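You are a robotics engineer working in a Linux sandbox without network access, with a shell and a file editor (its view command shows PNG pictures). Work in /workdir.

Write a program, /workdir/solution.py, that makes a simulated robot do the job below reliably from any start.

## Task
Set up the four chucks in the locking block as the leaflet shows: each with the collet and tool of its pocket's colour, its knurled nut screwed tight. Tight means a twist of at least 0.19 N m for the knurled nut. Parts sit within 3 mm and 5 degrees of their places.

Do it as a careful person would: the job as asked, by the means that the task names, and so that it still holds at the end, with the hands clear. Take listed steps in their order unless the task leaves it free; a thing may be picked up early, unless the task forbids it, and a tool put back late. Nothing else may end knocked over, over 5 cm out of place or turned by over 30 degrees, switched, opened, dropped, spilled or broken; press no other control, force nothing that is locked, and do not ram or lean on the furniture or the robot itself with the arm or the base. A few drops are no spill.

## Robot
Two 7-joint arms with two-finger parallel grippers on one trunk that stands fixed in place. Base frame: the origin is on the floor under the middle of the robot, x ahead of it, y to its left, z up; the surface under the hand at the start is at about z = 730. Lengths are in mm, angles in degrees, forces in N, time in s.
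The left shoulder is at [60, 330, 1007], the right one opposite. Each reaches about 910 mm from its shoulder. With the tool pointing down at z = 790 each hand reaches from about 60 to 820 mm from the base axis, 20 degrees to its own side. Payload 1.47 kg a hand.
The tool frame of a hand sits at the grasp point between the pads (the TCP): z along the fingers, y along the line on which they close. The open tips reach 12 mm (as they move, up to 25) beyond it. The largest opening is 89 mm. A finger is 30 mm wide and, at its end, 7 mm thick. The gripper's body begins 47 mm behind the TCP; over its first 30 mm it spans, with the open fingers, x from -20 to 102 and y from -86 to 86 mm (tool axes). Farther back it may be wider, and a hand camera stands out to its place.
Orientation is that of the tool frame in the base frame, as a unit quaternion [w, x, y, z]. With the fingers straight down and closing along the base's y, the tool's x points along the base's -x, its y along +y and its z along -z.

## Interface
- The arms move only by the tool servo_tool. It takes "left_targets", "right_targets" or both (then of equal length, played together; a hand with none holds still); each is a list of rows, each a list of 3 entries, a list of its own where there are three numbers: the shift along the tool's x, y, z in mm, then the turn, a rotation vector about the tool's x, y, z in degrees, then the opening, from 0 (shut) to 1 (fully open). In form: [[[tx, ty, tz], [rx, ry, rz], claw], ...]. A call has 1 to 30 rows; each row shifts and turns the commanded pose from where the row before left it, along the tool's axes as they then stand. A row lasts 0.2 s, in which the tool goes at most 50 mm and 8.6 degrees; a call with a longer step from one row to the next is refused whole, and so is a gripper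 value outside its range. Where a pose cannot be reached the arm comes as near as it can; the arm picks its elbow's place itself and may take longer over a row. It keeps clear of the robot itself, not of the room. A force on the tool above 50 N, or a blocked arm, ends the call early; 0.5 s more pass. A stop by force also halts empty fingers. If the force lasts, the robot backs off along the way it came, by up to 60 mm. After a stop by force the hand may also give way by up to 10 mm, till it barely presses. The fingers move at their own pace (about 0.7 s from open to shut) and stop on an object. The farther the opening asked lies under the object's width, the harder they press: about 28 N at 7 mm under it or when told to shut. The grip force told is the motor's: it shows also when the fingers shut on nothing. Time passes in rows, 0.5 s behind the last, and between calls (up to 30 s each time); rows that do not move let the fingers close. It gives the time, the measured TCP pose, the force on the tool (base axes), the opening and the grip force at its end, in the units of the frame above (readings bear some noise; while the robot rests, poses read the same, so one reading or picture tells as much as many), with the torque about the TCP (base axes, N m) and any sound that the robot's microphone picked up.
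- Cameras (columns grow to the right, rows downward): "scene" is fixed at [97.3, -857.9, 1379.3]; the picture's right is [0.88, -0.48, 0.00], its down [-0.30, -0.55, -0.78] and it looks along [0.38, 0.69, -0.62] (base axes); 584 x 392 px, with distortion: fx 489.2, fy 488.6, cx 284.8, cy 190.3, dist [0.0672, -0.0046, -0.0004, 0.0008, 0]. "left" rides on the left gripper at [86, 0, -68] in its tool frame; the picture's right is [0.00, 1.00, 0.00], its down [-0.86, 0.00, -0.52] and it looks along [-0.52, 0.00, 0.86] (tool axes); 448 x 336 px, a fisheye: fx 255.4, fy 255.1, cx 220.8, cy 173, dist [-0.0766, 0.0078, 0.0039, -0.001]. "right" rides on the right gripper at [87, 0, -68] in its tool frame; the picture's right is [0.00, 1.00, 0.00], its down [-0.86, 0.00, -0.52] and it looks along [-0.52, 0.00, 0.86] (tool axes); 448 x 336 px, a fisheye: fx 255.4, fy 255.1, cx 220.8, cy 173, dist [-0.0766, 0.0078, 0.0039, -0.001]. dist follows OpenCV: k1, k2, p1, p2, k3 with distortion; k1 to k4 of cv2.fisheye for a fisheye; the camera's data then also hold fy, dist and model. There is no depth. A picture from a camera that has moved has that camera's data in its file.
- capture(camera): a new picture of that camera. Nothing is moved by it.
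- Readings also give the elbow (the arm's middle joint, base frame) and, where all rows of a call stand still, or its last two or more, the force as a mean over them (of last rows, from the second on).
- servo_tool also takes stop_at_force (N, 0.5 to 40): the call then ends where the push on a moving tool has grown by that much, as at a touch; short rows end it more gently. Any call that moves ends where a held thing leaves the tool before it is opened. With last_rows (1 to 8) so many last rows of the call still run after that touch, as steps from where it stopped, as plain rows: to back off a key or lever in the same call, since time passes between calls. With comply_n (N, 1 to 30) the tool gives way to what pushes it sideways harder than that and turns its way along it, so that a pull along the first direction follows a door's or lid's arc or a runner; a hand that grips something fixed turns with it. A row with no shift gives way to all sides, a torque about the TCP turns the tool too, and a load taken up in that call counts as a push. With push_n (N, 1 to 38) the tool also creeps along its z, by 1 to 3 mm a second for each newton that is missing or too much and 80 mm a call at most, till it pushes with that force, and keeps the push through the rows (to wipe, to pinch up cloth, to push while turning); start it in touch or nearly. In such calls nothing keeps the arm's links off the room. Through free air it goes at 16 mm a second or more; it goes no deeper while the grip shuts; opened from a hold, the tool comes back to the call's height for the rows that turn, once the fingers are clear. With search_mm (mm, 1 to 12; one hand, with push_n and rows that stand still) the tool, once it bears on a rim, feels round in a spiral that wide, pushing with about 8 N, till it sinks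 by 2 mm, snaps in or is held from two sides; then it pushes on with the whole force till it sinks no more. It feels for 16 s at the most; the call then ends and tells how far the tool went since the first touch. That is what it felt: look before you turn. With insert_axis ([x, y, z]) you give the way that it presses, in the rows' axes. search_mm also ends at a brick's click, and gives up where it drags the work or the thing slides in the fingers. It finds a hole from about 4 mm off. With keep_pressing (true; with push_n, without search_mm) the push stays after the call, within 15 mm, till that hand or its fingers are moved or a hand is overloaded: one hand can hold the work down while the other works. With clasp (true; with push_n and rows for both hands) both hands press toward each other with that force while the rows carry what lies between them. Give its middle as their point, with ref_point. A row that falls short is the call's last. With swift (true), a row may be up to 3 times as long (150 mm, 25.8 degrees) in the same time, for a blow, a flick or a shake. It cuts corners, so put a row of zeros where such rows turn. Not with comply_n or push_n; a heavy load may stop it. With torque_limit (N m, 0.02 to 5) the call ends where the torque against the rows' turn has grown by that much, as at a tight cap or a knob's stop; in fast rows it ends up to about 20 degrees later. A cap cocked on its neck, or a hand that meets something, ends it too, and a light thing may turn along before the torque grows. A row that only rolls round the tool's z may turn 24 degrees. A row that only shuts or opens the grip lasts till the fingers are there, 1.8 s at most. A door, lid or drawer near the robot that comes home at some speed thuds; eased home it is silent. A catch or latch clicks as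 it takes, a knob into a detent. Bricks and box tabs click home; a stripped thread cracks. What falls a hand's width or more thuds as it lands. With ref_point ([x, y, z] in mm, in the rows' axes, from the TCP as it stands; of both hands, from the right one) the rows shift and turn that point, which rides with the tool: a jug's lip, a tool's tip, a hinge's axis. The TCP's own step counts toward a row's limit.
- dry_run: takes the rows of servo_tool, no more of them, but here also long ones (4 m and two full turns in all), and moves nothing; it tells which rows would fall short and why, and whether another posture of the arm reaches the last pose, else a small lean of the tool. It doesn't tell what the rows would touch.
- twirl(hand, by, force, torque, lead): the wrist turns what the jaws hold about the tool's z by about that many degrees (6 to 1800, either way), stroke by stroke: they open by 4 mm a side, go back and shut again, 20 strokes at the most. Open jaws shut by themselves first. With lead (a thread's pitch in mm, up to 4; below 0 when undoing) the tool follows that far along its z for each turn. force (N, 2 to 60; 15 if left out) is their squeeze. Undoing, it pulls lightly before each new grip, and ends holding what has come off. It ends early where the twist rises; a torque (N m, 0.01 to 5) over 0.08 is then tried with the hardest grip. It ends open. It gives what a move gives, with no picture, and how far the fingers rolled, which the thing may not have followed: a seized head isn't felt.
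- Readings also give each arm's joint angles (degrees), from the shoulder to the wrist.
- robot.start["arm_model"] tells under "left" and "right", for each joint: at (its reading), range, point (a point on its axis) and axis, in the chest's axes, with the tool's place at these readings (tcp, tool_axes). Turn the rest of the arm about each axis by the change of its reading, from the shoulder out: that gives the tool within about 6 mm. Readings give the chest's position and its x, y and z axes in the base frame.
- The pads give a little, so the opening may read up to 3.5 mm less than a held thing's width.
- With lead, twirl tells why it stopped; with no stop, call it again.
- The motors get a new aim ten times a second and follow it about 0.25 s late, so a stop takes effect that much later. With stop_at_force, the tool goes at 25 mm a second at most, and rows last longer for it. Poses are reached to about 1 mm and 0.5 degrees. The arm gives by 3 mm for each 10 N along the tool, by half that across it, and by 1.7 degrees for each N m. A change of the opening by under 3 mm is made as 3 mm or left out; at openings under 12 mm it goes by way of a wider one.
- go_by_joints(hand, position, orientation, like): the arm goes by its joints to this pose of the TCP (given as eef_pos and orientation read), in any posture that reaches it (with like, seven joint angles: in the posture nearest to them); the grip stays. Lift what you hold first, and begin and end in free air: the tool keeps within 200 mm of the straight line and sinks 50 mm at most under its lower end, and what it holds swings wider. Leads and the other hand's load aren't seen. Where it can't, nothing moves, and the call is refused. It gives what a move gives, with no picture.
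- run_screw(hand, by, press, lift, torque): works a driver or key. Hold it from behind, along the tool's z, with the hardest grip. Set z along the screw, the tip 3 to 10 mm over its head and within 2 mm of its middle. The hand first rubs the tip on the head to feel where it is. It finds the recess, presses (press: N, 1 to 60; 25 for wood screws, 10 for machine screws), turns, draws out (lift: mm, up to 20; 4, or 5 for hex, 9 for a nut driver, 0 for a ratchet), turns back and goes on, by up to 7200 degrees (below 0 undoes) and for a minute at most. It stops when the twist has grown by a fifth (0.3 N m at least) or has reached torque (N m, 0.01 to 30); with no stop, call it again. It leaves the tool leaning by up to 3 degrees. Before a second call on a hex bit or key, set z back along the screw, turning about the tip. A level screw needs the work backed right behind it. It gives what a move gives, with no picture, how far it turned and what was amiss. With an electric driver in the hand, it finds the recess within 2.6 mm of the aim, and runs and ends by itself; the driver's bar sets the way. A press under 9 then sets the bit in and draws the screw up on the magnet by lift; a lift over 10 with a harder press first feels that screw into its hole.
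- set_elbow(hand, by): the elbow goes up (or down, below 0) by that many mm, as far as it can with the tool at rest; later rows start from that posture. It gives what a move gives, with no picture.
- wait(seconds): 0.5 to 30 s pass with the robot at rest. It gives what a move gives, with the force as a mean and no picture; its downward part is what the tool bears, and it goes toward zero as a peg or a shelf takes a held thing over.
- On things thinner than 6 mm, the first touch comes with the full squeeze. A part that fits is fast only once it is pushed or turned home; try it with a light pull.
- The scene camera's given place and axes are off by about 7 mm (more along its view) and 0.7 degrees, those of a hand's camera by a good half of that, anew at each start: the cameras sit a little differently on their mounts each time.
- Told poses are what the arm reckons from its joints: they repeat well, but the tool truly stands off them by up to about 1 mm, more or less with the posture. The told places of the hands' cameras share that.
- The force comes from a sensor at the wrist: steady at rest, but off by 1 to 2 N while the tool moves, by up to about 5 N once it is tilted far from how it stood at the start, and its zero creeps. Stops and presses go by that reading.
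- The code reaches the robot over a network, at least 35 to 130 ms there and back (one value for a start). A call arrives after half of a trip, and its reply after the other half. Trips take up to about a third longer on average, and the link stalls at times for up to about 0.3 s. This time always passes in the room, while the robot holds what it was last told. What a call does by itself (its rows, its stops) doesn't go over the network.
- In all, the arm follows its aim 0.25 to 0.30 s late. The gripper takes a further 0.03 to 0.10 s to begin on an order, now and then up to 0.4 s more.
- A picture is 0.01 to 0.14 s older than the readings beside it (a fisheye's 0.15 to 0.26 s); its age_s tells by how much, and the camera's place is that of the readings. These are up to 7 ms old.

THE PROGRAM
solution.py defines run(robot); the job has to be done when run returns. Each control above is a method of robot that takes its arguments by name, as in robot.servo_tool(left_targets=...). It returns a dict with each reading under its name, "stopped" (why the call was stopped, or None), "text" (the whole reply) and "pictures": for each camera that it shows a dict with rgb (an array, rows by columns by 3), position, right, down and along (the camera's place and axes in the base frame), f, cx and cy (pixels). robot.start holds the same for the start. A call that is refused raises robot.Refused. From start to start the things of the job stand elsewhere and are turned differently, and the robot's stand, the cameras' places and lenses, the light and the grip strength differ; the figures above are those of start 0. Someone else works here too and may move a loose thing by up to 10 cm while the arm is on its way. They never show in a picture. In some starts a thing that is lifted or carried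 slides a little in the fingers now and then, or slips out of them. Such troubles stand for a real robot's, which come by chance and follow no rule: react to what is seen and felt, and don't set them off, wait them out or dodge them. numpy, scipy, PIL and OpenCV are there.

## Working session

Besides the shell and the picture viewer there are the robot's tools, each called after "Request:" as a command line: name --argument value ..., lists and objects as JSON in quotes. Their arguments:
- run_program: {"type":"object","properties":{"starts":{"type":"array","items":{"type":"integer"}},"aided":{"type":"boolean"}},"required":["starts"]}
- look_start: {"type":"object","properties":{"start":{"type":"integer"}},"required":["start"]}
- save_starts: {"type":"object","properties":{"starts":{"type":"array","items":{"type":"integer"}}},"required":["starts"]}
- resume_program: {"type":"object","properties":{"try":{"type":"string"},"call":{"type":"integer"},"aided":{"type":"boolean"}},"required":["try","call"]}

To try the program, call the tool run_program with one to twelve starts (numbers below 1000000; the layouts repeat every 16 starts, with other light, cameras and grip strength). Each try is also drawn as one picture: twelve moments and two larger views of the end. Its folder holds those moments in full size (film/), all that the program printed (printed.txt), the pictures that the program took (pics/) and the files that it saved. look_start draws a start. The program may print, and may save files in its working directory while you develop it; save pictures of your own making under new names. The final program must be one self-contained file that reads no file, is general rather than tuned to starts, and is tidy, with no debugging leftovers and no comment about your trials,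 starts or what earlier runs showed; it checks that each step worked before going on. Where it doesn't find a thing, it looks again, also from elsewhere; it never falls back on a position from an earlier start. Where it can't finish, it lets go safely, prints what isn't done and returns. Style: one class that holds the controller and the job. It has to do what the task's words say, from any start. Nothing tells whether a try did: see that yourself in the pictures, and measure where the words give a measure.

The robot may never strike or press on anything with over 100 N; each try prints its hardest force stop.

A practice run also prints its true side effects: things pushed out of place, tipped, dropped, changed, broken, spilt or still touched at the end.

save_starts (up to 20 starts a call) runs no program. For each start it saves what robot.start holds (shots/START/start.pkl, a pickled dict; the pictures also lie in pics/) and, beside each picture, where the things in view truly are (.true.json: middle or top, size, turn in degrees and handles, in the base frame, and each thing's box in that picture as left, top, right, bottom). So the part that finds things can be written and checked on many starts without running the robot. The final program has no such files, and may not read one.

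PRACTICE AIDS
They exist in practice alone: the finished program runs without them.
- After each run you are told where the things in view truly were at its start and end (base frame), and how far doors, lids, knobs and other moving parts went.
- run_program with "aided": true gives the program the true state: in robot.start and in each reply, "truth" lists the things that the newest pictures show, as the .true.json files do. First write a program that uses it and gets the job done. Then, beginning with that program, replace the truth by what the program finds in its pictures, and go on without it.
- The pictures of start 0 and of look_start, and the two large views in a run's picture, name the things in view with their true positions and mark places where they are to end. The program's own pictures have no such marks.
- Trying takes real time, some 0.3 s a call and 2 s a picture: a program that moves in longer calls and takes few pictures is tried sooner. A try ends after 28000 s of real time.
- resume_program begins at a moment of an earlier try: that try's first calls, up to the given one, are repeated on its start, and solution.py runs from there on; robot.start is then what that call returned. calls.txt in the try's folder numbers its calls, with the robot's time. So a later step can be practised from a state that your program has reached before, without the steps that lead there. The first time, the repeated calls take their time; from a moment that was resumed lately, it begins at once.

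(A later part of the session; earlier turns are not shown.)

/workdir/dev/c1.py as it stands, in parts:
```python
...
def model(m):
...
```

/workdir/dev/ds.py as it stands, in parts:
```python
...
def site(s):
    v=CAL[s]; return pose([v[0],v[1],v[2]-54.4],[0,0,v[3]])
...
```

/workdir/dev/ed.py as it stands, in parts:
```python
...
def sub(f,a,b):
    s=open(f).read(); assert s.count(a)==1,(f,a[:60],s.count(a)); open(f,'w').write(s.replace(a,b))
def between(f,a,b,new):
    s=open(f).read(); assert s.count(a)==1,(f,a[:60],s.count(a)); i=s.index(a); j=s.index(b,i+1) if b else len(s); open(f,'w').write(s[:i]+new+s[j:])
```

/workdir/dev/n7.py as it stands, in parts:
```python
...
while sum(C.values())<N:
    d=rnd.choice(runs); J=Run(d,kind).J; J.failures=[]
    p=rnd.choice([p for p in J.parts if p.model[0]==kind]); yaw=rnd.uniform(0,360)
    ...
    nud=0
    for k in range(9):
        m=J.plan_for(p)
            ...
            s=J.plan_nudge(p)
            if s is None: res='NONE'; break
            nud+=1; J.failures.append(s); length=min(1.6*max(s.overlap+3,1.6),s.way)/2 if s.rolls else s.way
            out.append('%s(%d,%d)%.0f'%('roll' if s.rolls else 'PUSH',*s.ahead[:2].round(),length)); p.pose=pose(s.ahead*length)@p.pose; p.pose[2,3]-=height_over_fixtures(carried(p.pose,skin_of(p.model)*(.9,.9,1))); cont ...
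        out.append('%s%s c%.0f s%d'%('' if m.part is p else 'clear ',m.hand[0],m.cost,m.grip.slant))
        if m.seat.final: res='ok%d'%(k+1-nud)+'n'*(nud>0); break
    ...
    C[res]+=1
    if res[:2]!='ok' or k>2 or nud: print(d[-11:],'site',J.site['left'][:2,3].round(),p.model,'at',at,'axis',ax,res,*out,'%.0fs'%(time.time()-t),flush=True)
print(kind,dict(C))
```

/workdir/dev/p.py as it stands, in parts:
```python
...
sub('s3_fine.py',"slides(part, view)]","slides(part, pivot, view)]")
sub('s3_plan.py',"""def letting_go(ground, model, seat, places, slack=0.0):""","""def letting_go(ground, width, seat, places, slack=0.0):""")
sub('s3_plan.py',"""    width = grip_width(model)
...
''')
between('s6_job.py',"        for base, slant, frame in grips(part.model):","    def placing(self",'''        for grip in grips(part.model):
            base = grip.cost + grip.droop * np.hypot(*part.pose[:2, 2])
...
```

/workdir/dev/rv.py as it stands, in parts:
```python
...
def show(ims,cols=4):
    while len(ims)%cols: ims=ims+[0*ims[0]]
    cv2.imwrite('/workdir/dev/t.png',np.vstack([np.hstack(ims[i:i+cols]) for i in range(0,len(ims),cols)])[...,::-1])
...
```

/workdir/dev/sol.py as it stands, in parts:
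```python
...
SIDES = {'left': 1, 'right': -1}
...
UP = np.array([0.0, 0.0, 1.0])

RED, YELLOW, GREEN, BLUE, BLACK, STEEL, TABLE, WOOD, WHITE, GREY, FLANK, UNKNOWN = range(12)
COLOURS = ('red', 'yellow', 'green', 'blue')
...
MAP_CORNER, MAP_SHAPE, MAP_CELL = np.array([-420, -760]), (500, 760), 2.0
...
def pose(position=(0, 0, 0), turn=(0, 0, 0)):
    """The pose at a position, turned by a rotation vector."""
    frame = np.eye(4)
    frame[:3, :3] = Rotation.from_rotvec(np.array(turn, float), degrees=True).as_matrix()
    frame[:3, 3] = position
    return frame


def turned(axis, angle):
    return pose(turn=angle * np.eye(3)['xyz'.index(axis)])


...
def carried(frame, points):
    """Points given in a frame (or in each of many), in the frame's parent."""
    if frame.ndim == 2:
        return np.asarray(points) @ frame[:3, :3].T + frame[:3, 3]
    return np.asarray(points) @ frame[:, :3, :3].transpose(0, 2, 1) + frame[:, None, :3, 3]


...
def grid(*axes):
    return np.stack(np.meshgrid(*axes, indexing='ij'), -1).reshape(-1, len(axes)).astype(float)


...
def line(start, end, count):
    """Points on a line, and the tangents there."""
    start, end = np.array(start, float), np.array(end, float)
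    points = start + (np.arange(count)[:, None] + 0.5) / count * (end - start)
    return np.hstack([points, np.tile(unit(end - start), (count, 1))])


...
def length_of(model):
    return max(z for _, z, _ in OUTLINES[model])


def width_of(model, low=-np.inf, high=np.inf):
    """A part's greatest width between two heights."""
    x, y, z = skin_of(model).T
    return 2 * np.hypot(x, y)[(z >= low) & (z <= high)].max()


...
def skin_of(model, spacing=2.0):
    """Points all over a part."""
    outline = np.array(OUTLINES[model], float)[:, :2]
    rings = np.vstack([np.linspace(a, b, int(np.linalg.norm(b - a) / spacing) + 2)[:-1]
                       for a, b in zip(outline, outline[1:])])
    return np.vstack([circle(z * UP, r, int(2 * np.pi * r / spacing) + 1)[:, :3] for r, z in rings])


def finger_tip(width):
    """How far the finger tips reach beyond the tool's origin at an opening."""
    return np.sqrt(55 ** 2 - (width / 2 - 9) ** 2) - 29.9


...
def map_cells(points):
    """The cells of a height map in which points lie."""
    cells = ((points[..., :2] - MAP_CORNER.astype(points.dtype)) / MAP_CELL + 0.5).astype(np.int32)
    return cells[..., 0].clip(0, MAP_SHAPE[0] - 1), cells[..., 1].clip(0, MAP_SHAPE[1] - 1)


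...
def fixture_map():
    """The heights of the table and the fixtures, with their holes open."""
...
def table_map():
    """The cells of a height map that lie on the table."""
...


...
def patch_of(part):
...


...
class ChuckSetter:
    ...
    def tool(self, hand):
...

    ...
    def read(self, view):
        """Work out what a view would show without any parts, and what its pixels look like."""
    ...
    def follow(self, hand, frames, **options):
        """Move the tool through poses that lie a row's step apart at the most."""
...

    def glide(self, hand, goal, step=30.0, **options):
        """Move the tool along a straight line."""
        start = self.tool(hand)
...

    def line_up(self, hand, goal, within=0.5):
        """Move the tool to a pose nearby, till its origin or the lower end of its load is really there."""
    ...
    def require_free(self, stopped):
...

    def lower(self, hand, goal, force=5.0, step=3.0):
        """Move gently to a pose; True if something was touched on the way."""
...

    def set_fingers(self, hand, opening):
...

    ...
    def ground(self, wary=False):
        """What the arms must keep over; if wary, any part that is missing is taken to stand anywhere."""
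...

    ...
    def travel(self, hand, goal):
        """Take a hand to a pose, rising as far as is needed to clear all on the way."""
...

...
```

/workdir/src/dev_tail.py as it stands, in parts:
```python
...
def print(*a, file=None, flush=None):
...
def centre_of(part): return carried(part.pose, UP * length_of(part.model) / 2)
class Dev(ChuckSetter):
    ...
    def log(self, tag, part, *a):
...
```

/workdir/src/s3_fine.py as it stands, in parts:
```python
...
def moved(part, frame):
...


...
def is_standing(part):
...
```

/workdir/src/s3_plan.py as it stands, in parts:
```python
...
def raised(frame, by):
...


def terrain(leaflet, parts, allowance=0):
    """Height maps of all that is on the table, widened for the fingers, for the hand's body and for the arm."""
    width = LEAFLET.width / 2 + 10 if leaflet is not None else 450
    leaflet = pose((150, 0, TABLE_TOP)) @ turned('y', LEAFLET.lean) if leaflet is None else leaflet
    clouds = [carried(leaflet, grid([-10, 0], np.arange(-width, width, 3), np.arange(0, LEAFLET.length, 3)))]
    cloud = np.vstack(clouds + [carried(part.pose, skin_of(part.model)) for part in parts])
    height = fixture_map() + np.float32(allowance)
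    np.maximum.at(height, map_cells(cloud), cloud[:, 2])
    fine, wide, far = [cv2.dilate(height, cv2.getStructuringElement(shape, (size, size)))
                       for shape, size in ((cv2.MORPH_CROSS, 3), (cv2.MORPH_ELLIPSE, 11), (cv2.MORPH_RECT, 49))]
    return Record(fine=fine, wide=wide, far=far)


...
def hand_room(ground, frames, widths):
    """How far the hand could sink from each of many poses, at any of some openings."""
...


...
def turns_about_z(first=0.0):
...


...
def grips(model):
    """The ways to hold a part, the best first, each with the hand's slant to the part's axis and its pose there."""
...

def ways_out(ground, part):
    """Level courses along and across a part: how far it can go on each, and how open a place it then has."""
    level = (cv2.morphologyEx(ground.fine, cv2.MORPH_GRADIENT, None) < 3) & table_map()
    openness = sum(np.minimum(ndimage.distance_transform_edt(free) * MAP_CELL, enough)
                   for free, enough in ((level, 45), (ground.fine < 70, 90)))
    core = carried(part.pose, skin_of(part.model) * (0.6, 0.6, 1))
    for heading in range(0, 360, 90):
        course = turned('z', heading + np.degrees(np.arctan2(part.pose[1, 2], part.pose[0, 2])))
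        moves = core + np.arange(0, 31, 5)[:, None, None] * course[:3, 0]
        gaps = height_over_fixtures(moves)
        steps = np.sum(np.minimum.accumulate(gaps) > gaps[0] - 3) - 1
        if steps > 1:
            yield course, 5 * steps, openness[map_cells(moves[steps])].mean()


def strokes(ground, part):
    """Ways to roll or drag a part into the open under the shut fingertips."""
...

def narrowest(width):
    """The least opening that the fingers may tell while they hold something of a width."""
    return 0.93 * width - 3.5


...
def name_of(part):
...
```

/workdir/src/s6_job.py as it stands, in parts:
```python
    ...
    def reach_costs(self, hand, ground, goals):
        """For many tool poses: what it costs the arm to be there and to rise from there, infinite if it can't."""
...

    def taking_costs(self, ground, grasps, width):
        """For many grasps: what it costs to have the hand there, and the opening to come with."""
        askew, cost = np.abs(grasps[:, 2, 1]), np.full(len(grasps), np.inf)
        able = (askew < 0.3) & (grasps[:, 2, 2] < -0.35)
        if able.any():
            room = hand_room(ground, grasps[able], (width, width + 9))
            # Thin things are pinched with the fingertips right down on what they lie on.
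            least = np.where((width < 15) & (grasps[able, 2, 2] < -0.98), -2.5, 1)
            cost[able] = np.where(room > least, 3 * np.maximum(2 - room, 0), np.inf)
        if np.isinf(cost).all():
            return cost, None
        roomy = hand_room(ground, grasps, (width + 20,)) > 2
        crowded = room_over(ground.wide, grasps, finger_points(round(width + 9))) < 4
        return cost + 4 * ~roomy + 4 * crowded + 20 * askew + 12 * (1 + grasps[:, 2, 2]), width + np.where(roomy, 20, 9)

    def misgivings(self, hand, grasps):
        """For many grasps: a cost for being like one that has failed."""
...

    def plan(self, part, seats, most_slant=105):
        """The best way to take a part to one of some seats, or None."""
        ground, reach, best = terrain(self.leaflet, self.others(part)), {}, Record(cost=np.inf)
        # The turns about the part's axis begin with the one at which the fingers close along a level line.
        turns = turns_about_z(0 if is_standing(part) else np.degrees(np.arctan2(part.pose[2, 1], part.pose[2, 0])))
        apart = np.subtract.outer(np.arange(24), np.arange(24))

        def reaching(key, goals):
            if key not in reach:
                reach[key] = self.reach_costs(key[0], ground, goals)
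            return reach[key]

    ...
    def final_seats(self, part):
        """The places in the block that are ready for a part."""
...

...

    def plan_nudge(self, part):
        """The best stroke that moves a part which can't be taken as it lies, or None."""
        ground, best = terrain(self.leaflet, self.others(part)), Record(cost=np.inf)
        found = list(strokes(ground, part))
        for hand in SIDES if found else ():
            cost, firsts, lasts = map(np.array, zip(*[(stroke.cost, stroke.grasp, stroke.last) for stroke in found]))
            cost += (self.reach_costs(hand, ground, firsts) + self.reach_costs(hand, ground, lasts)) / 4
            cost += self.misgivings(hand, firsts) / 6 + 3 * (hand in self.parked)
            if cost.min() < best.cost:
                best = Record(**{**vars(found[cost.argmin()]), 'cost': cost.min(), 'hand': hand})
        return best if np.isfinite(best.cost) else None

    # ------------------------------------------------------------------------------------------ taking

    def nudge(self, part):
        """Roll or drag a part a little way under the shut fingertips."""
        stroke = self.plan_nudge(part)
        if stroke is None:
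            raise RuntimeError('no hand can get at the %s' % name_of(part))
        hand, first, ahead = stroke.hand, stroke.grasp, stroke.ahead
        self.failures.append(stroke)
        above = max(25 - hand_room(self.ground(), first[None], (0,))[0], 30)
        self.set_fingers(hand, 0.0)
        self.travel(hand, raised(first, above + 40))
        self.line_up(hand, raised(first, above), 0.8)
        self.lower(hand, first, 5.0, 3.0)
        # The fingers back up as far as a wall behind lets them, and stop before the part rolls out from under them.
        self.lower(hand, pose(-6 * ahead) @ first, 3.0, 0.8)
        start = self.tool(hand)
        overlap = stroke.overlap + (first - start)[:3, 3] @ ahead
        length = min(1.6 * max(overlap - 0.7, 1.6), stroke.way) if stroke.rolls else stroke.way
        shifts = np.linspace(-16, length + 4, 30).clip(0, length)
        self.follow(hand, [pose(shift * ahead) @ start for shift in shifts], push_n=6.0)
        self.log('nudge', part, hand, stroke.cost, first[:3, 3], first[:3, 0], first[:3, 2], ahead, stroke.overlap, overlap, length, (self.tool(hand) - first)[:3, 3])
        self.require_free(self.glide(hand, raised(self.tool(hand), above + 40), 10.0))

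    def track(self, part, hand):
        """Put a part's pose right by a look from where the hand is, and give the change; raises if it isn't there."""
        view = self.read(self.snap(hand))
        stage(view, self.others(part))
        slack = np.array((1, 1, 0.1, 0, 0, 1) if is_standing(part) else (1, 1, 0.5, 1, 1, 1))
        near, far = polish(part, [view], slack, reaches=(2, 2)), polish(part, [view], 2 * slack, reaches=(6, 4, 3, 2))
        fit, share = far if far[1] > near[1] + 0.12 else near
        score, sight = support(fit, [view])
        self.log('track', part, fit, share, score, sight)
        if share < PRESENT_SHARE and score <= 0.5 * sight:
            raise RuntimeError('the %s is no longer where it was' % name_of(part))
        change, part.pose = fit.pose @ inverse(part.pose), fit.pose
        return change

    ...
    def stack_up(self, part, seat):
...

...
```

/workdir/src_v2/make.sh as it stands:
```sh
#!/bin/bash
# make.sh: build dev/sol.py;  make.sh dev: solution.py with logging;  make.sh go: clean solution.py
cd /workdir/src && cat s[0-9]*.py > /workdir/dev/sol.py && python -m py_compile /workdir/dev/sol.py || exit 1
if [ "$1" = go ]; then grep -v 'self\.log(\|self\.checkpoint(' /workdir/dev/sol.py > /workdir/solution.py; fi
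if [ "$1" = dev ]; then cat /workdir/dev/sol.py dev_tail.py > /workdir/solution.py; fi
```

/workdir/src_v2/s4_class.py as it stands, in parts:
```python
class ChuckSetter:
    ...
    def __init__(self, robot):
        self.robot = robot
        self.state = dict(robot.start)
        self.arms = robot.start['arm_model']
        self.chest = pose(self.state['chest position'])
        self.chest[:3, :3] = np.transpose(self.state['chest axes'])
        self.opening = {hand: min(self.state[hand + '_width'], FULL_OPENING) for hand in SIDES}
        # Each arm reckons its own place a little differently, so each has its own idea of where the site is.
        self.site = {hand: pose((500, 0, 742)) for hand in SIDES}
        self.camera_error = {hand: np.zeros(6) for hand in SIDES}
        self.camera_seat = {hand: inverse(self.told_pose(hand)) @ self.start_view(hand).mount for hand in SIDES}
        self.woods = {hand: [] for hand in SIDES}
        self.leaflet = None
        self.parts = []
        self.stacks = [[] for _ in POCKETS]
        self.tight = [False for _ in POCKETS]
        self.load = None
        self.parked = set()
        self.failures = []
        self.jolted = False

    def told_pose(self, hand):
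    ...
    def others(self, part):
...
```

```bash
cd /workdir/dev; cat > q2.py <<'E'
from ed import *
between('s3_plan.py','def ways_out(','def narrowest(','''def grasp_costs(ground, grasps, width):
    """For many grasps: a cost for how little room the hand has there, infinite if it has none or comes from below."""
    cost, able = np.full(len(grasps), np.inf), (np.abs(grasps[:, 2, 1]) < 0.3) & (grasps[:, 2, 2] < -0.35)
    if able.any():
        room = hand_room(ground, grasps[able], (width, width + 9))
        # Thin things are pinched with the fingertips right down on what they lie on.
        least = np.where((width < 15) & (grasps[able, 2, 2] < -0.98), -2.5, 1)
        cost[able] = np.where(room > least, 3 * np.maximum(2 - room, 0), np.inf)
    return cost


def grasp_turns(part):
    """Turns about a part's axis, beginning with the one at which the fingers close along a level line."""
    return turns_about_z(0 if is_standing(part) else np.degrees(np.arctan2(part.pose[2, 1], part.pose[2, 0])))


def can_be_grasped(ground, part):
    frames = part.pose @ grasp_turns(part)
    return any(np.isfinite(grasp_costs(ground, frames @ grip.frame, grip.width)).any()
               for grip in grips(part.model) if abs(grip.slant) <= 120 and grip.cost < 60)


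def ways_out(ground, part):
    """Level courses along and across a part: how far to go on each, and a cost for how far it is from there on."""
    level = (cv2.morphologyEx(ground.fine, cv2.MORPH_GRADIENT, None) < 3) & table_map()
    openness = sum(np.minimum(ndimage.distance_transform_edt(free) * MAP_CELL, enough)
                   for free, enough in ((level, 45), (ground.fine < 70, 90)))
    axis, core = part.pose[:3, 2], carried(part.pose, skin_of(part.model) * (0.6, 0.6, 1))
    for heading in range(0, 360, 90):
        frame = turned('z', heading + np.degrees(np.arctan2(axis[1], axis[0])))
        shifts = np.arange(0, 91, 5)[:, None] * frame[:3, 0]
        cells = map_cells(core + shifts[:, None])
        gaps = (core[:, 2] - fixture_map()[cells]).min(1)
        steps = np.sum(np.minimum.accumulate((gaps > gaps[0] - 3) & table_map()[cells].all(1))) - 1
        if steps > 1:
            needed = next((5 * k for k in range(2, steps + 1, 2)
                           if can_be_grasped(ground, moved(part, pose(shifts[k]) @ part.pose))), 120)
            yield Record(frame=frame, ahead=frame[:3, 0], way=5 * min(steps, 6),
                         rolls=abs(axis[2]) < 0.9 and heading % 180 > 0,
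                         cost=needed / 2 - openness[cells][min(steps, 6)].mean() / 2)


def rolling_strokes(ground, part, course):
    """Ways to roll a part along a course under the shut fingertips."""
    axis, length = part.pose[:3, 2], length_of(part.model)
    crests = np.array([carried(part.pose, z * UP) + width_of(part.model, z - 4, z + 4) / 2 * (UP - axis * axis[2])
                       for z in np.linspace(6, length - 6, 7)])
    crests = crests[crests[:, 2] > crests[:, 2].max() - 6]
    for crest, turn, lean in product(crests, range(0, 360, 90), (0, 6)):
        # The overlap is how far the rear edge of the fingertips lies behind the part's crest.
        rear, side = (7, 15) if turn % 180 else (15, 7)
        overlaps, offsets = grid(np.arange(2 * rear - 8, -4, -1.5), (0, side - 3, 3 - side)).T
        tips = turned('y', lean) @ pose((rear, 0, 0), turn * UP) @ turned('y', 180) @ pose(-finger_tip(0) * UP)
        frames = np.tile(course.frame @ tips, (3, len(overlaps), 1, 1))
        frames[..., :3, 3] += crest - np.outer(overlaps, course.ahead) + np.outer(offsets, course.frame[:3, 1])
        frames[..., :3, 3] += np.outer((0, 0.5, 1), course.ahead)[:, None] * course.way
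        free = np.flatnonzero((hand_room(ground, frames.reshape(-1, 4, 4), (0,)).reshape(3, -1) > 0.5).all(0))
        for k in free[:1]:
            aside = abs(axis @ (crest - crests.mean(0))) + abs(offsets[k])
            yield Record(cost=lean / 3 + aside / 8 - overlaps[k] / 2, grasp=raised(frames[0, k], 2.5),
                         last=frames[2, k], overlap=overlaps[k])


def pushing_strokes(ground, part, course):
    """Ways to push a part along a course with the shut fingertips."""
    skin = carried(part.pose, skin_of(part.model))
    rear = skin[skin @ course.ahead < (skin @ course.ahead).min() + 1.5].mean(0)
    rear[2] = max(skin[:, 2].min() + 1.5, rear[2] - 6)
    for turn, lean, offset in product(range(0, 360, 90), (0, 15, 30), (0, -1, 1)):
        front, side = (7, 15) if turn % 180 else (15, 7)
        shifts = np.arange(-12, course.way + 1, 3)
        tips = turned('y', -lean) @ pose((-front, offset * (side - 4), 0), turn * UP) @ turned('y', 180)
        frames = np.array([pose(rear + shift * course.ahead + 2 * front * np.sin(np.radians(lean)) * UP * 0)
                           @ course.frame @ tips @ pose(-finger_tip(0) * UP) for shift in shifts])
        last = np.sum(np.minimum.accumulate(hand_room(ground, frames, (0,))) > 0.5) - 1
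        if last > 6:
            yield Record(cost=lean / 6 + 3 * abs(offset) - shifts[last] / 3, grasp=frames[0], last=frames[last])


''')
sub('s3_plan.py',' + 2 * front * np.sin(np.radians(lean)) * UP * 0)',')')
sub('s3_plan.py',"for turn, lean, offset in product(range(0, 360, 90), (0, 15, 30), (0, -1, 1)):","for turn, offset in product(range(0, 360, 90), (0, -1, 1)):")
sub('s3_plan.py',"tips = turned('y', -lean) @ pose((-front, offset * (side - 4), 0), turn * UP) @ turned('y', 180)","tips = pose((-front, offset * (side - 4), 0), turn * UP) @ turned('y', 180) @ pose(-finger_tip(0) * UP)")
sub('s3_plan.py',"""        frames = np.array([pose(rear + shift * course.ahead)
                           @ course.frame @ tips @ pose(-finger_tip(0) * UP) for shift in shifts])
""","""        frames = np.array([pose(rear + shift * course.ahead) @ course.frame @ tips for shift in shifts])
""")
sub('s3_plan.py',"cost=lean / 6 + 3 * abs(offset)","cost=3 * abs(offset)")
between('s6_job.py','''        askew, cost = np.abs(grasps[:, 2, 1])''','''        if np.isinf(cost).all():''','''        askew, cost = np.abs(grasps[:, 2, 1]), grasp_costs(ground, grasps, width)
''')
between('s6_job.py','''        # The turns about the part's axis begin''','''
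        def reaching(''','''        turns, apart = grasp_turns(part), np.subtract.outer(np.arange(24), np.arange(24))
''')
between('s6_job.py','''        found = list(strokes(ground, part))''','''    # ------------------------------------------------------------------------------------------ taking''','''        for course in ways_out(ground, part):
            found = list((rolling_strokes if course.rolls else pushing_strokes)(ground, part, course))
            for hand in SIDES if found else ():
                cost, firsts, lasts = map(np.array, zip(*[(each.cost, each.grasp, each.last) for each in found]))
                cost += (self.reach_costs(hand, ground, firsts) + self.reach_costs(hand, ground, lasts)) / 4
                cost += course.cost + self.misgivings(hand, firsts) / 6 + 3 * (hand in self.parked)
                if cost.min() < best.cost:
                    best = Record(**vars(found[cost.argmin()]), hand=hand, course=course)
                    best.cost = cost.min()
        return best if np.isfinite(best.cost) else None

''')
between('s6_job.py','''    def nudge(self, part):''','''    def track(self''','''    def roll(self, stroke):
        """Press the fingertips on a part and roll it under them, but not out from under them."""
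        hand, first, ahead = stroke.hand, stroke.grasp, stroke.course.ahead
        self.lower(hand, pose(-6 * ahead) @ first, 3.0, 0.8)
        start = self.tool(hand)
        overlap = stroke.overlap + (first - start)[:3, 3] @ ahead
        length = min(1.6 * max(overlap - 0.7, 1.6), stroke.course.way)
        shifts = np.linspace(-16, length + 4, 30).clip(0, length)
        self.follow(hand, [pose(shift * ahead) @ start for shift in shifts], push_n=6.0)

    def nudge(self, part):
        """Roll or push a part a little way with the shut fingertips."""
        stroke = self.plan_nudge(part)
        if stroke is None:
            raise RuntimeError('no hand can get at the %s' % name_of(part))
        hand, first = stroke.hand, stroke.grasp
        self.failures.append(stroke)
        above = max(25 - hand_room(self.ground(), first[None], (0,))[0], 30)
        self.set_fingers(hand, 0.0)
        self.travel(hand, raised(first, above + 40))
        self.line_up(hand, raised(first, above), 0.8)
        touched = self.lower(hand, first, 5.0, 3.0)
        if stroke.course.rolls:
            self.roll(stroke)
        elif not touched:
            self.line_up(hand, first, 1.5)
            self.lower(hand, stroke.last, 8.0, 2.0)
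            self.lower(hand, pose(-3 * stroke.course.ahead) @ self.tool(hand))
        self.log('nudge', part, hand, stroke.cost, stroke.course.rolls, touched, first[:3, 3], first[:3, 0], stroke.course.ahead, (stroke.last - first)[:3, 3], (self.tool(hand) - first)[:3, 3])
        self.require_free(self.glide(hand, raised(self.tool(hand), above + 40), 10.0))

''')
E
python q2.py; ../src/make.sh
python - <<'E'
s=open('/workdir/dev/n7.py').read()
s=s.replace("length=min(1.6*max(s.overlap+3,1.6),s.way)/2 if s.rolls else s.way","s.rolls=s.course.rolls; s.ahead=s.course.ahead; length=min(1.6*max(s.overlap+3,1.6),s.course.way)/2 if s.rolls else np.linalg.norm((s.last-s.grasp)[:3,3])-12")
s=s.replace("if res[:2]!='ok' or k>2 or nud:","if res[:2]!='ok' or k>3 or 'PUSH' in str(out):")
open('/workdir/dev/n7.py','w').write(s)
E
export OMP_NUM_THREADS=1; ( (timeout 570 python n7.py tool 2 150  > o0.txt 2>&1) &) ; (timeout 280 python n7.py collet 1 120; timeout 280 python n7.py nut 1 120) > o1.txt 2>&1; sleep 5; cat o0.txt o1.txt
```

```text
023_start21 site [640.  79.] ('tool', 3) at [  74. -180.    6.] axis [-0.3  1.   0. ] NONE roll(-1,0)5 7s
023_start10 site [ 540. -121.] ('tool', 0) at [-28. -55.  57.] axis [0. 1. 0.] ok1n roll(-1,0)15 roll(-1,0)15 roll(-1,0)12 roll(-1,0)15 r c58 s-90 16s
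023_start20 site [488.  30.] ('tool', 0) at [46. 35.  3.] axis [-0. -1.  0.] ok1n roll(1,0)1 roll(1,0)2 roll(1,0)4 roll(1,0)7 roll(1,0)14 roll(1,0)15 l c55 s-90 32s
023_start22 site [ 540. -121.] ('tool', 2) at [-12.  -3.  59.] axis [ 0.9 -0.4  0. ] ok1n roll(0,-1)5 PUSH(1,0)24 roll(0,1)5 roll(0,1)7 roll(0,1)7 r c105 s90 13s
023_start20 site [488.  30.] ('tool', 2) at [  36. -184.    5.] axis [1. 0. 0.] loop roll(0,1)8 roll(0,1)5 roll(0,-1)5 roll(0,1)5 roll(0,-1)5 roll(0,1)5 roll(0,-1)5 roll(0,1)5 PUSH(-1,0)27 26s
023_start13 site [589. -70.] ('tool', 0) at [46. 46.  3.] axis [-0. -1.  0.] ok2n clear r c6 s0 roll(1,0)2 roll(1,0)3 roll(1,0)7 roll(1,0)10 roll(1,0)15 r c59 s90 22s
023_start21 site [640.  79.] ('tool', 0) at [  63. -126.    3.] axis [ 0.2 -1.   0. ] NONE PUSH(0,1)21 clear l c12 s15 PUSH(0,1)30 9s
023_start12 site [540. -71.] ('tool', 0) at [  63. -276.    3.] axis [-0.1  1.   0. ] ok2n roll(1,0)3 roll(1,0)8 roll(1,0)13 r c88 s-90 r c55 s-90 14s
023_start13 site [589. -70.] ('tool', 2) at [  11. -272.    5.] axis [-0.1  1.   0. ] ok3n clear r c6 s0 clear r c6 s0 roll(-1,0)7 roll(-1,0)15 r c57 s-90 9s
023_start10 site [ 540. -121.] ('tool', 0) at [46. -8.  3.] axis [-0.  1.  0.] ok1n roll(1,0)1 roll(1,0)2 roll(1,0)2 roll(1,0)7 roll(1,0)13 roll(1,0)15 r c62 s-90 24s
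023_start22 site [ 540. -121.] ('tool', 1) at [   1. -202.    4.] axis [0.1 1.  0. ] NONE roll(1,0)5 3s
023_start13 site [589. -70.] ('tool', 3) at [  -9. -178.    6.] axis [1.  0.2 0. ] ok2n clear r c6 s0 PUSH(1,0)30 PUSH(1,0)27 r c40 s75 6s
023_start21 site [640.  79.] ('tool', 1) at [-10. -75.  58.] axis [-1.   0.1  0. ] ok2n PUSH(1,0)30 l c80 s-90 l c47 s-90 6s
023_start12 site [540. -71.] ('tool', 2) at [-31. -67.  59.] axis [-0. -1.  0.] ok1n roll(-1,0)15 roll(-1,0)2 roll(-1,0)3 roll(-1,0)7 roll(-1,0)12 roll(-1,0)15 r c49 s-90 22s
023_start21 site [640.  79.] ('tool', 1) at [-48.  15.   4.] axis [-0.1  1.   0. ] ok2n clear l c4 s0 roll(-1,0)2 roll(-1,0)4 roll(-1,0)12 roll(-1,0)15 roll(-1,0)15 l c49 s-90 19s
023_start12 site [540. -71.] ('tool', 2) at [   9. -194.    5.] axis [-0.  1.  0.] NONE roll(-1,0)10 roll(-1,0)8 9s
023_start15 site [ 639. -121.] ('tool', 0) at [  0. -10.  57.] axis [0.9 0.5 0. ] ok2n PUSH(1,0)9 PUSH(-1,0)27 r c112 s90 l c50 s-90 8s
023_start15 site [ 639. -121.] ('tool', 0) at [-10.   0.  57.] axis [-0.9  0.5  0. ] NONE roll(0,-1)5 5s
tool {'NONE': 5, 'ok1n': 20, 'ok1': 74, 'ok2n': 17, 'ok2': 31, 'loop': 1, 'ok3n': 2}
023_start15 site [ 639. -121.] ('collet', 1) at [ 78. 198.  11.] axis [-1.  -0.   0.1] ok1n PUSH(1,0)30 l c51 s-75 11s
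023_start15 site [ 639. -121.] ('collet', 1) at [ 86. 308.  12.] axis [-0.4 -0.9  0.1] ok2n roll(1,0)15 PUSH(0,1)30 l c47 s-90 r c36 s-30 14s
023_start13 site [589. -70.] ('nut', None) at [   4. -179.   11.] axis [ 0. -0. -1.] ok3n PUSH(1,0)9 r c66 s-120 r c51 s-45 l c2 s0 14s
```

```bash
cd /workdir/dev; cat > q2.py <<'E'
from ed import *
between('s3_plan.py','def can_be_grasped(','def rolling_strokes(','''def ways_out(ground, part):
    """Level courses along and across a part: the shifts that are free on each, and how open a place it leads to."""
    level = (cv2.morphologyEx(ground.fine, cv2.MORPH_GRADIENT, None) < 3) & table_map()
    openness = sum(np.minimum(ndimage.distance_transform_edt(free) * MAP_CELL, enough)
                   for free, enough in ((level, 45), (ground.fine < 70, 90)))
    axis, core = part.pose[:3, 2], carried(part.pose, skin_of(part.model) * (0.6, 0.6, 1))
    for heading in range(0, 360, 90):
        frame = turned('z', heading + np.degrees(np.arctan2(axis[1], axis[0])))
        shifts = np.arange(0, 91, 5)[:, None] * frame[:3, 0]
        cells = map_cells(core + shifts[:, None])
        gaps = (core[:, 2] - ground.fine[cells]).min(1), (core[:, 2] - fixture_map()[cells]).min(1)
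        free = np.any([gap > gaps[1][0] - 3 for gap in gaps[1:]], 0) & table_map()[cells].all(1)
        steps, rolls = np.sum(np.minimum.accumulate(free)) - 1, abs(axis[2]) < 0.9 and heading % 180 > 0
        if steps > 1:
            yield Record(frame=frame, ahead=frame[:3, 0], shifts=shifts[2:steps + 1:2], rolls=rolls,
                         way=min(5 * steps * (1 + rolls), 30), openness=openness[cells][min(steps, 6)].mean())


''')
sub('s3_plan.py','''        gaps = (core[:, 2] - ground.fine[cells]).min(1), (core[:, 2] - fixture_map()[cells]).min(1)
        free = np.any([gap > gaps[1][0] - 3 for gap in gaps[1:]], 0) & table_map()[cells].all(1)
''','''        gaps = (core[:, 2] - ground.bare[cells]).min(1)
        free = (gaps > gaps[0] - 3) & table_map()[cells].all(1)
''')
sub('s3_plan.py',"return Record(fine=fine, wide=wide, far=far)","return Record(bare=height, fine=fine, wide=wide, far=far)")
sub('s3_plan.py','"""Height maps of all that is on the table, widened for','"""Height maps of all that is on the table: bare, and widened for')
sub('s3_plan.py','for the fingers, for the hand\'s body and for the arm."""','for the fingers, the hand\'s body and the arm."""')
between('s6_job.py','''    def plan_nudge(self''','''    # ------------------------------------------------------------------------------------------ taking''','''    def can_take(self, ground, part):
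        """Whether a hand has room to grasp a part, and gets there."""
        frames, free = part.pose @ grasp_turns(part), []
        for grip in grips(part.model):
            if abs(grip.slant) <= 120:
                grasps = frames @ grip.frame
                free += list(grasps[np.isfinite(grasp_costs(ground, grasps, grip.width))])
        free = np.array(free[::len(free) // 40 + 1])
        return len(free) > 0 and any(self.reach_costs(hand, ground, free).min() < 40 for hand in SIDES)

    def course_cost(self, ground, part, course):
        """A cost for how far a part must go on a course till it can be taken, and for going back on earlier nudges."""
        needed = next((shift @ course.ahead for shift in course.shifts
                       if self.can_take(ground, moved(part, pose(shift) @ part.pose))), 120)
        undone = sum(np.linalg.norm(spot - patch_of(part)) < 50 and ahead @ course.ahead < -0.5
                     for spot, ahead in self.nudges)
        return (needed - course.openness) / 2 + 20 * undone

    def plan_nudge(self, part):
        """The best stroke that moves a part which can't be taken as it lies, or None."""
        ground, best = terrain(self.leaflet, self.others(part)), Record(cost=np.inf)
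        for course in ways_out(ground, part):
            found = list((rolling_strokes if course.rolls else pushing_strokes)(ground, part, course))
            base = self.course_cost(ground, part, course) if found else None
            for hand in SIDES if found else ():
                cost, firsts, lasts = map(np.array, zip(*[(each.cost, each.grasp, each.last) for each in found]))
                cost += (self.reach_costs(hand, ground, firsts) + self.reach_costs(hand, ground, lasts)) / 4
                cost += base + self.misgivings(hand, firsts) / 6 + 3 * (hand in self.parked)
                if cost.min() < best.cost:
                    best = Record(**vars(found[cost.argmin()]), hand=hand, course=course)
                    best.cost = cost.min()
        return best if np.isfinite(best.cost) else None

''')
sub('s6_job.py','''        self.failures.append(stroke)
''','''        self.failures.append(stroke)
        self.nudges.append((patch_of(part), stroke.course.ahead))
''')
sub('s4_class.py','''        self.failures = []
''','''        self.failures = []
        self.nudges = []
''')
E
python q2.py; ../src/make.sh
python - <<'E'
s=open('/workdir/dev/n7.py').read()
s=s.replace("J.failures=[]","J.failures=[]; J.nudges=[]").replace("J.failures.append(s); ","J.failures.append(s); J.nudges.append((patch_of(p),s.course.ahead)); ")
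s=s.replace("if s is None: res='NONE'; break","""if s is None:
                rest=[o for o in J.parts if o.model[0]==kind and o is not p and not o.seated]
                if rest: J.stack_up(rest[0],J.final_seats(rest[0])[0]); out.append('other'); continue
                res='NONE'; pickle.dump((J,p),open('/tmp/none_%s_%d.pkl'%(kind,C['NONE']),'wb')); break""").replace("range(9)","range(12)")
open('/workdir/dev/n7.py','w').write(s)
E
export OMP_NUM_THREADS=1; ( (timeout 570 python n7.py tool 2 150  > o0.txt 2>&1) &) ; (timeout 570 python n7.py tool 3 150) > o1.txt 2>&1; sleep 5; cat o0.txt o1.txt
```

```text
023_start21 site [640.  79.] ('tool', 3) at [  74. -180.    6.] axis [-0.3  1.   0. ] NONE other other 6s
023_start10 site [ 540. -121.] ('tool', 0) at [-28. -55.  57.] axis [0. 1. 0.] ok1n roll(-1,0)15 roll(-1,0)15 roll(-1,0)12 roll(-1,0)15 r c58 s-90 16s
023_start20 site [488.  30.] ('tool', 0) at [46. 35.  3.] axis [-0. -1.  0.] ok1n roll(1,0)1 roll(1,0)2 roll(1,0)4 roll(1,0)7 roll(1,0)14 roll(1,0)15 l c55 s-90 25s
023_start22 site [ 540. -121.] ('tool', 2) at [-12.  -3.  59.] axis [ 0.9 -0.4  0. ] NONE 1s
023_start20 site [488.  30.] ('tool', 2) at [  36. -184.    5.] axis [1. 0. 0.] ok2n PUSH(-1,0)9 clear l c5 s0 PUSH(1,0)24 l c62 s-90 6s
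023_start13 site [589. -70.] ('tool', 0) at [46. 46.  3.] axis [-0. -1.  0.] ok2n clear r c6 s0 roll(1,0)2 roll(1,0)3 roll(1,0)7 roll(1,0)10 roll(1,0)15 r c59 s90 20s
023_start21 site [640.  79.] ('tool', 0) at [  63. -126.    3.] axis [ 0.2 -1.   0. ] NONE PUSH(0,1)21 clear l c12 s15 PUSH(0,1)30 other other 17s
023_start13 site [589. -70.] ('tool', 1) at [-20. -56.  58.] axis [-0.9  0.5  0. ] NONE PUSH(1,-1)27 4s
023_start12 site [540. -71.] ('tool', 0) at [  63. -276.    3.] axis [-0.1  1.   0. ] ok2n roll(1,0)3 roll(1,0)8 roll(1,0)13 r c88 s-90 r c55 s-90 14s
023_start13 site [589. -70.] ('tool', 2) at [  11. -272.    5.] axis [-0.1  1.   0. ] ok3n clear r c6 s0 clear r c6 s0 roll(-1,0)7 roll(-1,0)15 r c57 s-90 10s
023_start22 site [ 540. -121.] ('tool', 1) at [-17. -18.  58.] axis [-0.9 -0.5  0. ] ok1n PUSH(1,1)27 PUSH(-1,-1)24 PUSH(1,1)24 PUSH(-1,-1)30 roll(-1,1)15 l c58 s90 13s
023_start10 site [ 540. -121.] ('tool', 0) at [46. -8.  3.] axis [-0.  1.  0.] ok1n roll(1,0)1 roll(1,0)2 roll(1,0)2 roll(1,0)7 roll(1,0)13 roll(1,0)15 r c62 s-90 24s
023_start22 site [ 540. -121.] ('tool', 1) at [   1. -202.    4.] axis [0.1 1.  0. ] NONE other 3s
023_start21 site [640.  79.] ('tool', 1) at [-10. -75.  58.] axis [-1.   0.1  0. ] ok2n PUSH(1,0)30 l c80 s-90 l c47 s-90 6s
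023_start12 site [540. -71.] ('tool', 2) at [-31. -67.  59.] axis [-0. -1.  0.] ok1n roll(-1,0)15 roll(-1,0)2 roll(-1,0)3 roll(-1,0)7 roll(-1,0)12 roll(-1,0)15 r c49 s-90 25s
023_start21 site [640.  79.] ('tool', 1) at [-48.  15.   4.] axis [-0.1  1.   0. ] ok2n clear l c4 s0 roll(-1,0)2 roll(-1,0)4 roll(-1,0)12 roll(-1,0)15 roll(-1,0)15 l c49 s-90 25s
023_start12 site [540. -71.] ('tool', 2) at [   9. -194.    5.] axis [-0.  1.  0.] ok3n roll(-1,0)10 roll(-1,0)15 other other r c62 s-90 9s
023_start15 site [ 639. -121.] ('tool', 0) at [  0. -10.  57.] axis [0.9 0.5 0. ] ok2n PUSH(-1,0)18 r c96 s90 l c50 s-90 8s
023_start15 site [ 639. -121.] ('tool', 0) at [-10.   0.  57.] axis [-0.9  0.5  0. ] NONE other 2s
tool {'NONE': 6, 'ok1n': 18, 'ok1': 74, 'ok2n': 17, 'ok2': 31, 'ok3n': 4}
023_start21 site [640.  79.] ('tool', 2) at [ 54. -93.   5.] axis [-0.1  1.   0. ] NONE clear l c12 s15 PUSH(0,1)30 other other 17s
023_start21 site [640.  79.] ('tool', 3) at [ 125. -129.    6.] axis [ 0.2 -1.   0. ] NONE other other other 27s
023_start21 site [640.  79.] ('tool', 0) at [-8. 72. 57.] axis [0.8 0.7 0. ] NONE other other 3s
023_start21 site [640.  79.] ('tool', 2) at [ 62. -83.   5.] axis [-0.4 -0.9  0. ] NONE clear l c12 s15 other other 11s
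023_start15 site [ 639. -121.] ('tool', 3) at [  11. -182.    6.] axis [-1.  0.  0.] ok2n PUSH(1,0)30 r c74 s-90 r c42 s-90 4s
023_start10 site [ 540. -121.] ('tool', 0) at [46. 38.  3.] axis [-0.  1.  0.] ok2n roll(1,0)2 roll(1,0)3 roll(1,0)6 roll(1,0)9 roll(1,0)15 PUSH(0,-1)30 r c89 s-90 r c54 s-90 27s
023_start14 site [490.  29.] ('tool', 0) at [  61. -317.    3.] axis [-0. -1.  0.] ok2n roll(1,0)3 roll(1,0)6 roll(1,0)10 roll(1,0)15 r c91 s90 l c51 s-90 19s
023_start20 site [488.  30.] ('tool', 1) at [  32. -183.    4.] axis [-1.  0.  0.] loop clear l c5 s0 roll(0,1)7 roll(0,1)7 roll(0,-1)7 roll(0,1)7 roll(0,-1)7 roll(0,1)7 roll(0,-1)7 roll(0,1)7 roll(0,-1)7 roll(0,1)7 roll(0,-1)7 21s
023_start20 site [488.  30.] ('tool', 0) at [ -53. -140.    3.] axis [ 0. -1.  0.] ok3n clear l c4 s0 clear l c7 s0 roll(-1,0)15 roll(-1,0)15 r c58 s-90 12s
023_start12 site [540. -71.] ('tool', 0) at [-6. 82. 57.] axis [-0.8 -0.5  0. ] ok2n PUSH(1,1)18 roll(1,-1)15 r c87 s-90 r c55 s-90 8s
023_start15 site [ 639. -121.] ('tool', 2) at [  12. -195.    5.] axis [ 0. -1.  0.] ok3n roll(-1,0)8 roll(-1,0)14 other other r c62 s90 6s
023_start13 site [589. -70.] ('tool', 0) at [  22. -170.    3.] axis [-1.   0.1  0. ] ok5n other other roll(0,-1)8 clear r c6 s0 PUSH(1,0)30 r c83 s-90 l c55 s-90 10s
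023_start12 site [540. -71.] ('tool', 2) at [  11. -195.    5.] axis [0.1 1.  0. ] NONE roll(-1,0)9 3s
023_start12 site [540. -71.] ('tool', 3) at [  38. -182.    6.] axis [1.  0.1 0. ] ok1n PUSH(1,0)15 r c51 s90 5s
023_start10 site [ 540. -121.] ('tool', 0) at [ 9. 63. 57.] axis [ 1.  -0.1  0. ] ok2n PUSH(-1,0)12 PUSH(1,0)12 PUSH(-1,0)12 PUSH(1,0)12 PUSH(-1,0)12 roll(0,1)6 roll(0,1)5 roll(0,1)8 PUSH(-1,0)9 r c120 s90 l c51 s-90 24s
023_start22 site [ 540. -121.] ('tool', 0) at [ -2. -84.  57.] axis [0.8 0.6 0. ] ok2n PUSH(-1,-1)18 r c94 s90 l c51 s-90 9s
023_start21 site [640.  79.] ('tool', 1) at [  18. -289.    4.] axis [0. 1. 0.] ok2n clear r c7 s0 roll(-1,0)3 roll(-1,0)6 roll(-1,0)10 roll(-1,0)15 roll(-1,0)6 roll(-1,0)7 r c73 s-90 38s
023_start15 site [ 639. -121.] ('tool', 0) at [  52. -133.    3.] axis [0. 1. 0.] ok2n roll(1,0)4 roll(1,0)8 roll(1,0)15 r c88 s-90 r c53 s-90 10s
tool {'ok1': 83, 'ok2': 30, 'NONE': 5, 'ok1n': 12, 'ok2n': 14, 'ok3': 1, 'loop': 1, 'ok3n': 3, 'ok5n': 1}
```

```bash
cd /workdir/dev; cat > n8.py <<'E'
from rv import *
ims=[]
for f in sorted(glob.glob('/tmp/none_%s_*.pkl'%sys.argv[1])):
    J,p=pickle.load(open(f,'rb')); g=terrain(J.leaflet,J.others(p)); H=cv2.applyColorMap(((g.bare+12).clip(0,190)/190*255).astype(np.uint8),cv2.COLORMAP_TURBO)[...,::-1].copy()
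    H[map_cells(carried(p.pose,skin_of(p.model)))]=255; H[map_cells(carried(p.pose,skin_of(p.model)[skin_of(p.model)[:,2]<8]))]=(255,0,255)
    r,c=map_cells(patch_of(p)); im=cv2.resize(H[r-75:r+75,c-75:c+75][::-1,::-1],None,fx=3,fy=3,interpolation=0); cv2.putText(im,f[10:-4]+str(centre_of(p).round()),(3,14),0,.5,(255,255,255),1); ims.append(im)
    print(f,J.site['left'][:2,3].round(),centre_of(p).round(),'can_take',J.can_take(g,p),[(c.ahead[:2].round(1).tolist(),c.rolls,int(c.way),len(list((rolling_strokes if c.rolls else pushing_strokes)(g,p,c)))) for c in ways_out(g,p)])
show(ims,3)
E
OMP_NUM_THREADS=1 python n8.py tool
```

```text
/tmp/none_tool_0.pkl [640.  79.] [ 52. -63.   4.] can_take False [([-0.1, 1.0], False, 30, 0), ([0.1, -1.0], False, 30, 0), ([1.0, 0.1], True, 30, 14)]
/tmp/none_tool_1.pkl [ 540. -121.] [-12.  -3.  59.] can_take False [([0.9, -0.4], False, 30, 0), ([0.4, 0.9], True, 30, 0), ([-0.9, 0.4], False, 30, 0)]
/tmp/none_tool_2.pkl [640.  79.] [ 52. -76.  55.] can_take False [([0.2, -1.0], False, 30, 0), ([1.0, 0.2], True, 30, 26)]
/tmp/none_tool_3.pkl [589. -70.] [  3. -70.  58.] can_take False [([-0.5, -0.9], True, 20, 0)]
/tmp/none_tool_4.pkl [ 540. -121.] [   1. -202.    4.] can_take False [([-0.1, -1.0], False, 30, 0), ([1.0, -0.1], True, 20, 0)]
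/tmp/none_tool_5.pkl [ 639. -121.] [-10.   0.  57.] can_take False [([-0.9, 0.5], False, 30, 0), ([0.9, -0.5], False, 30, 0), ([0.5, 0.9], True, 20, 0)]
```

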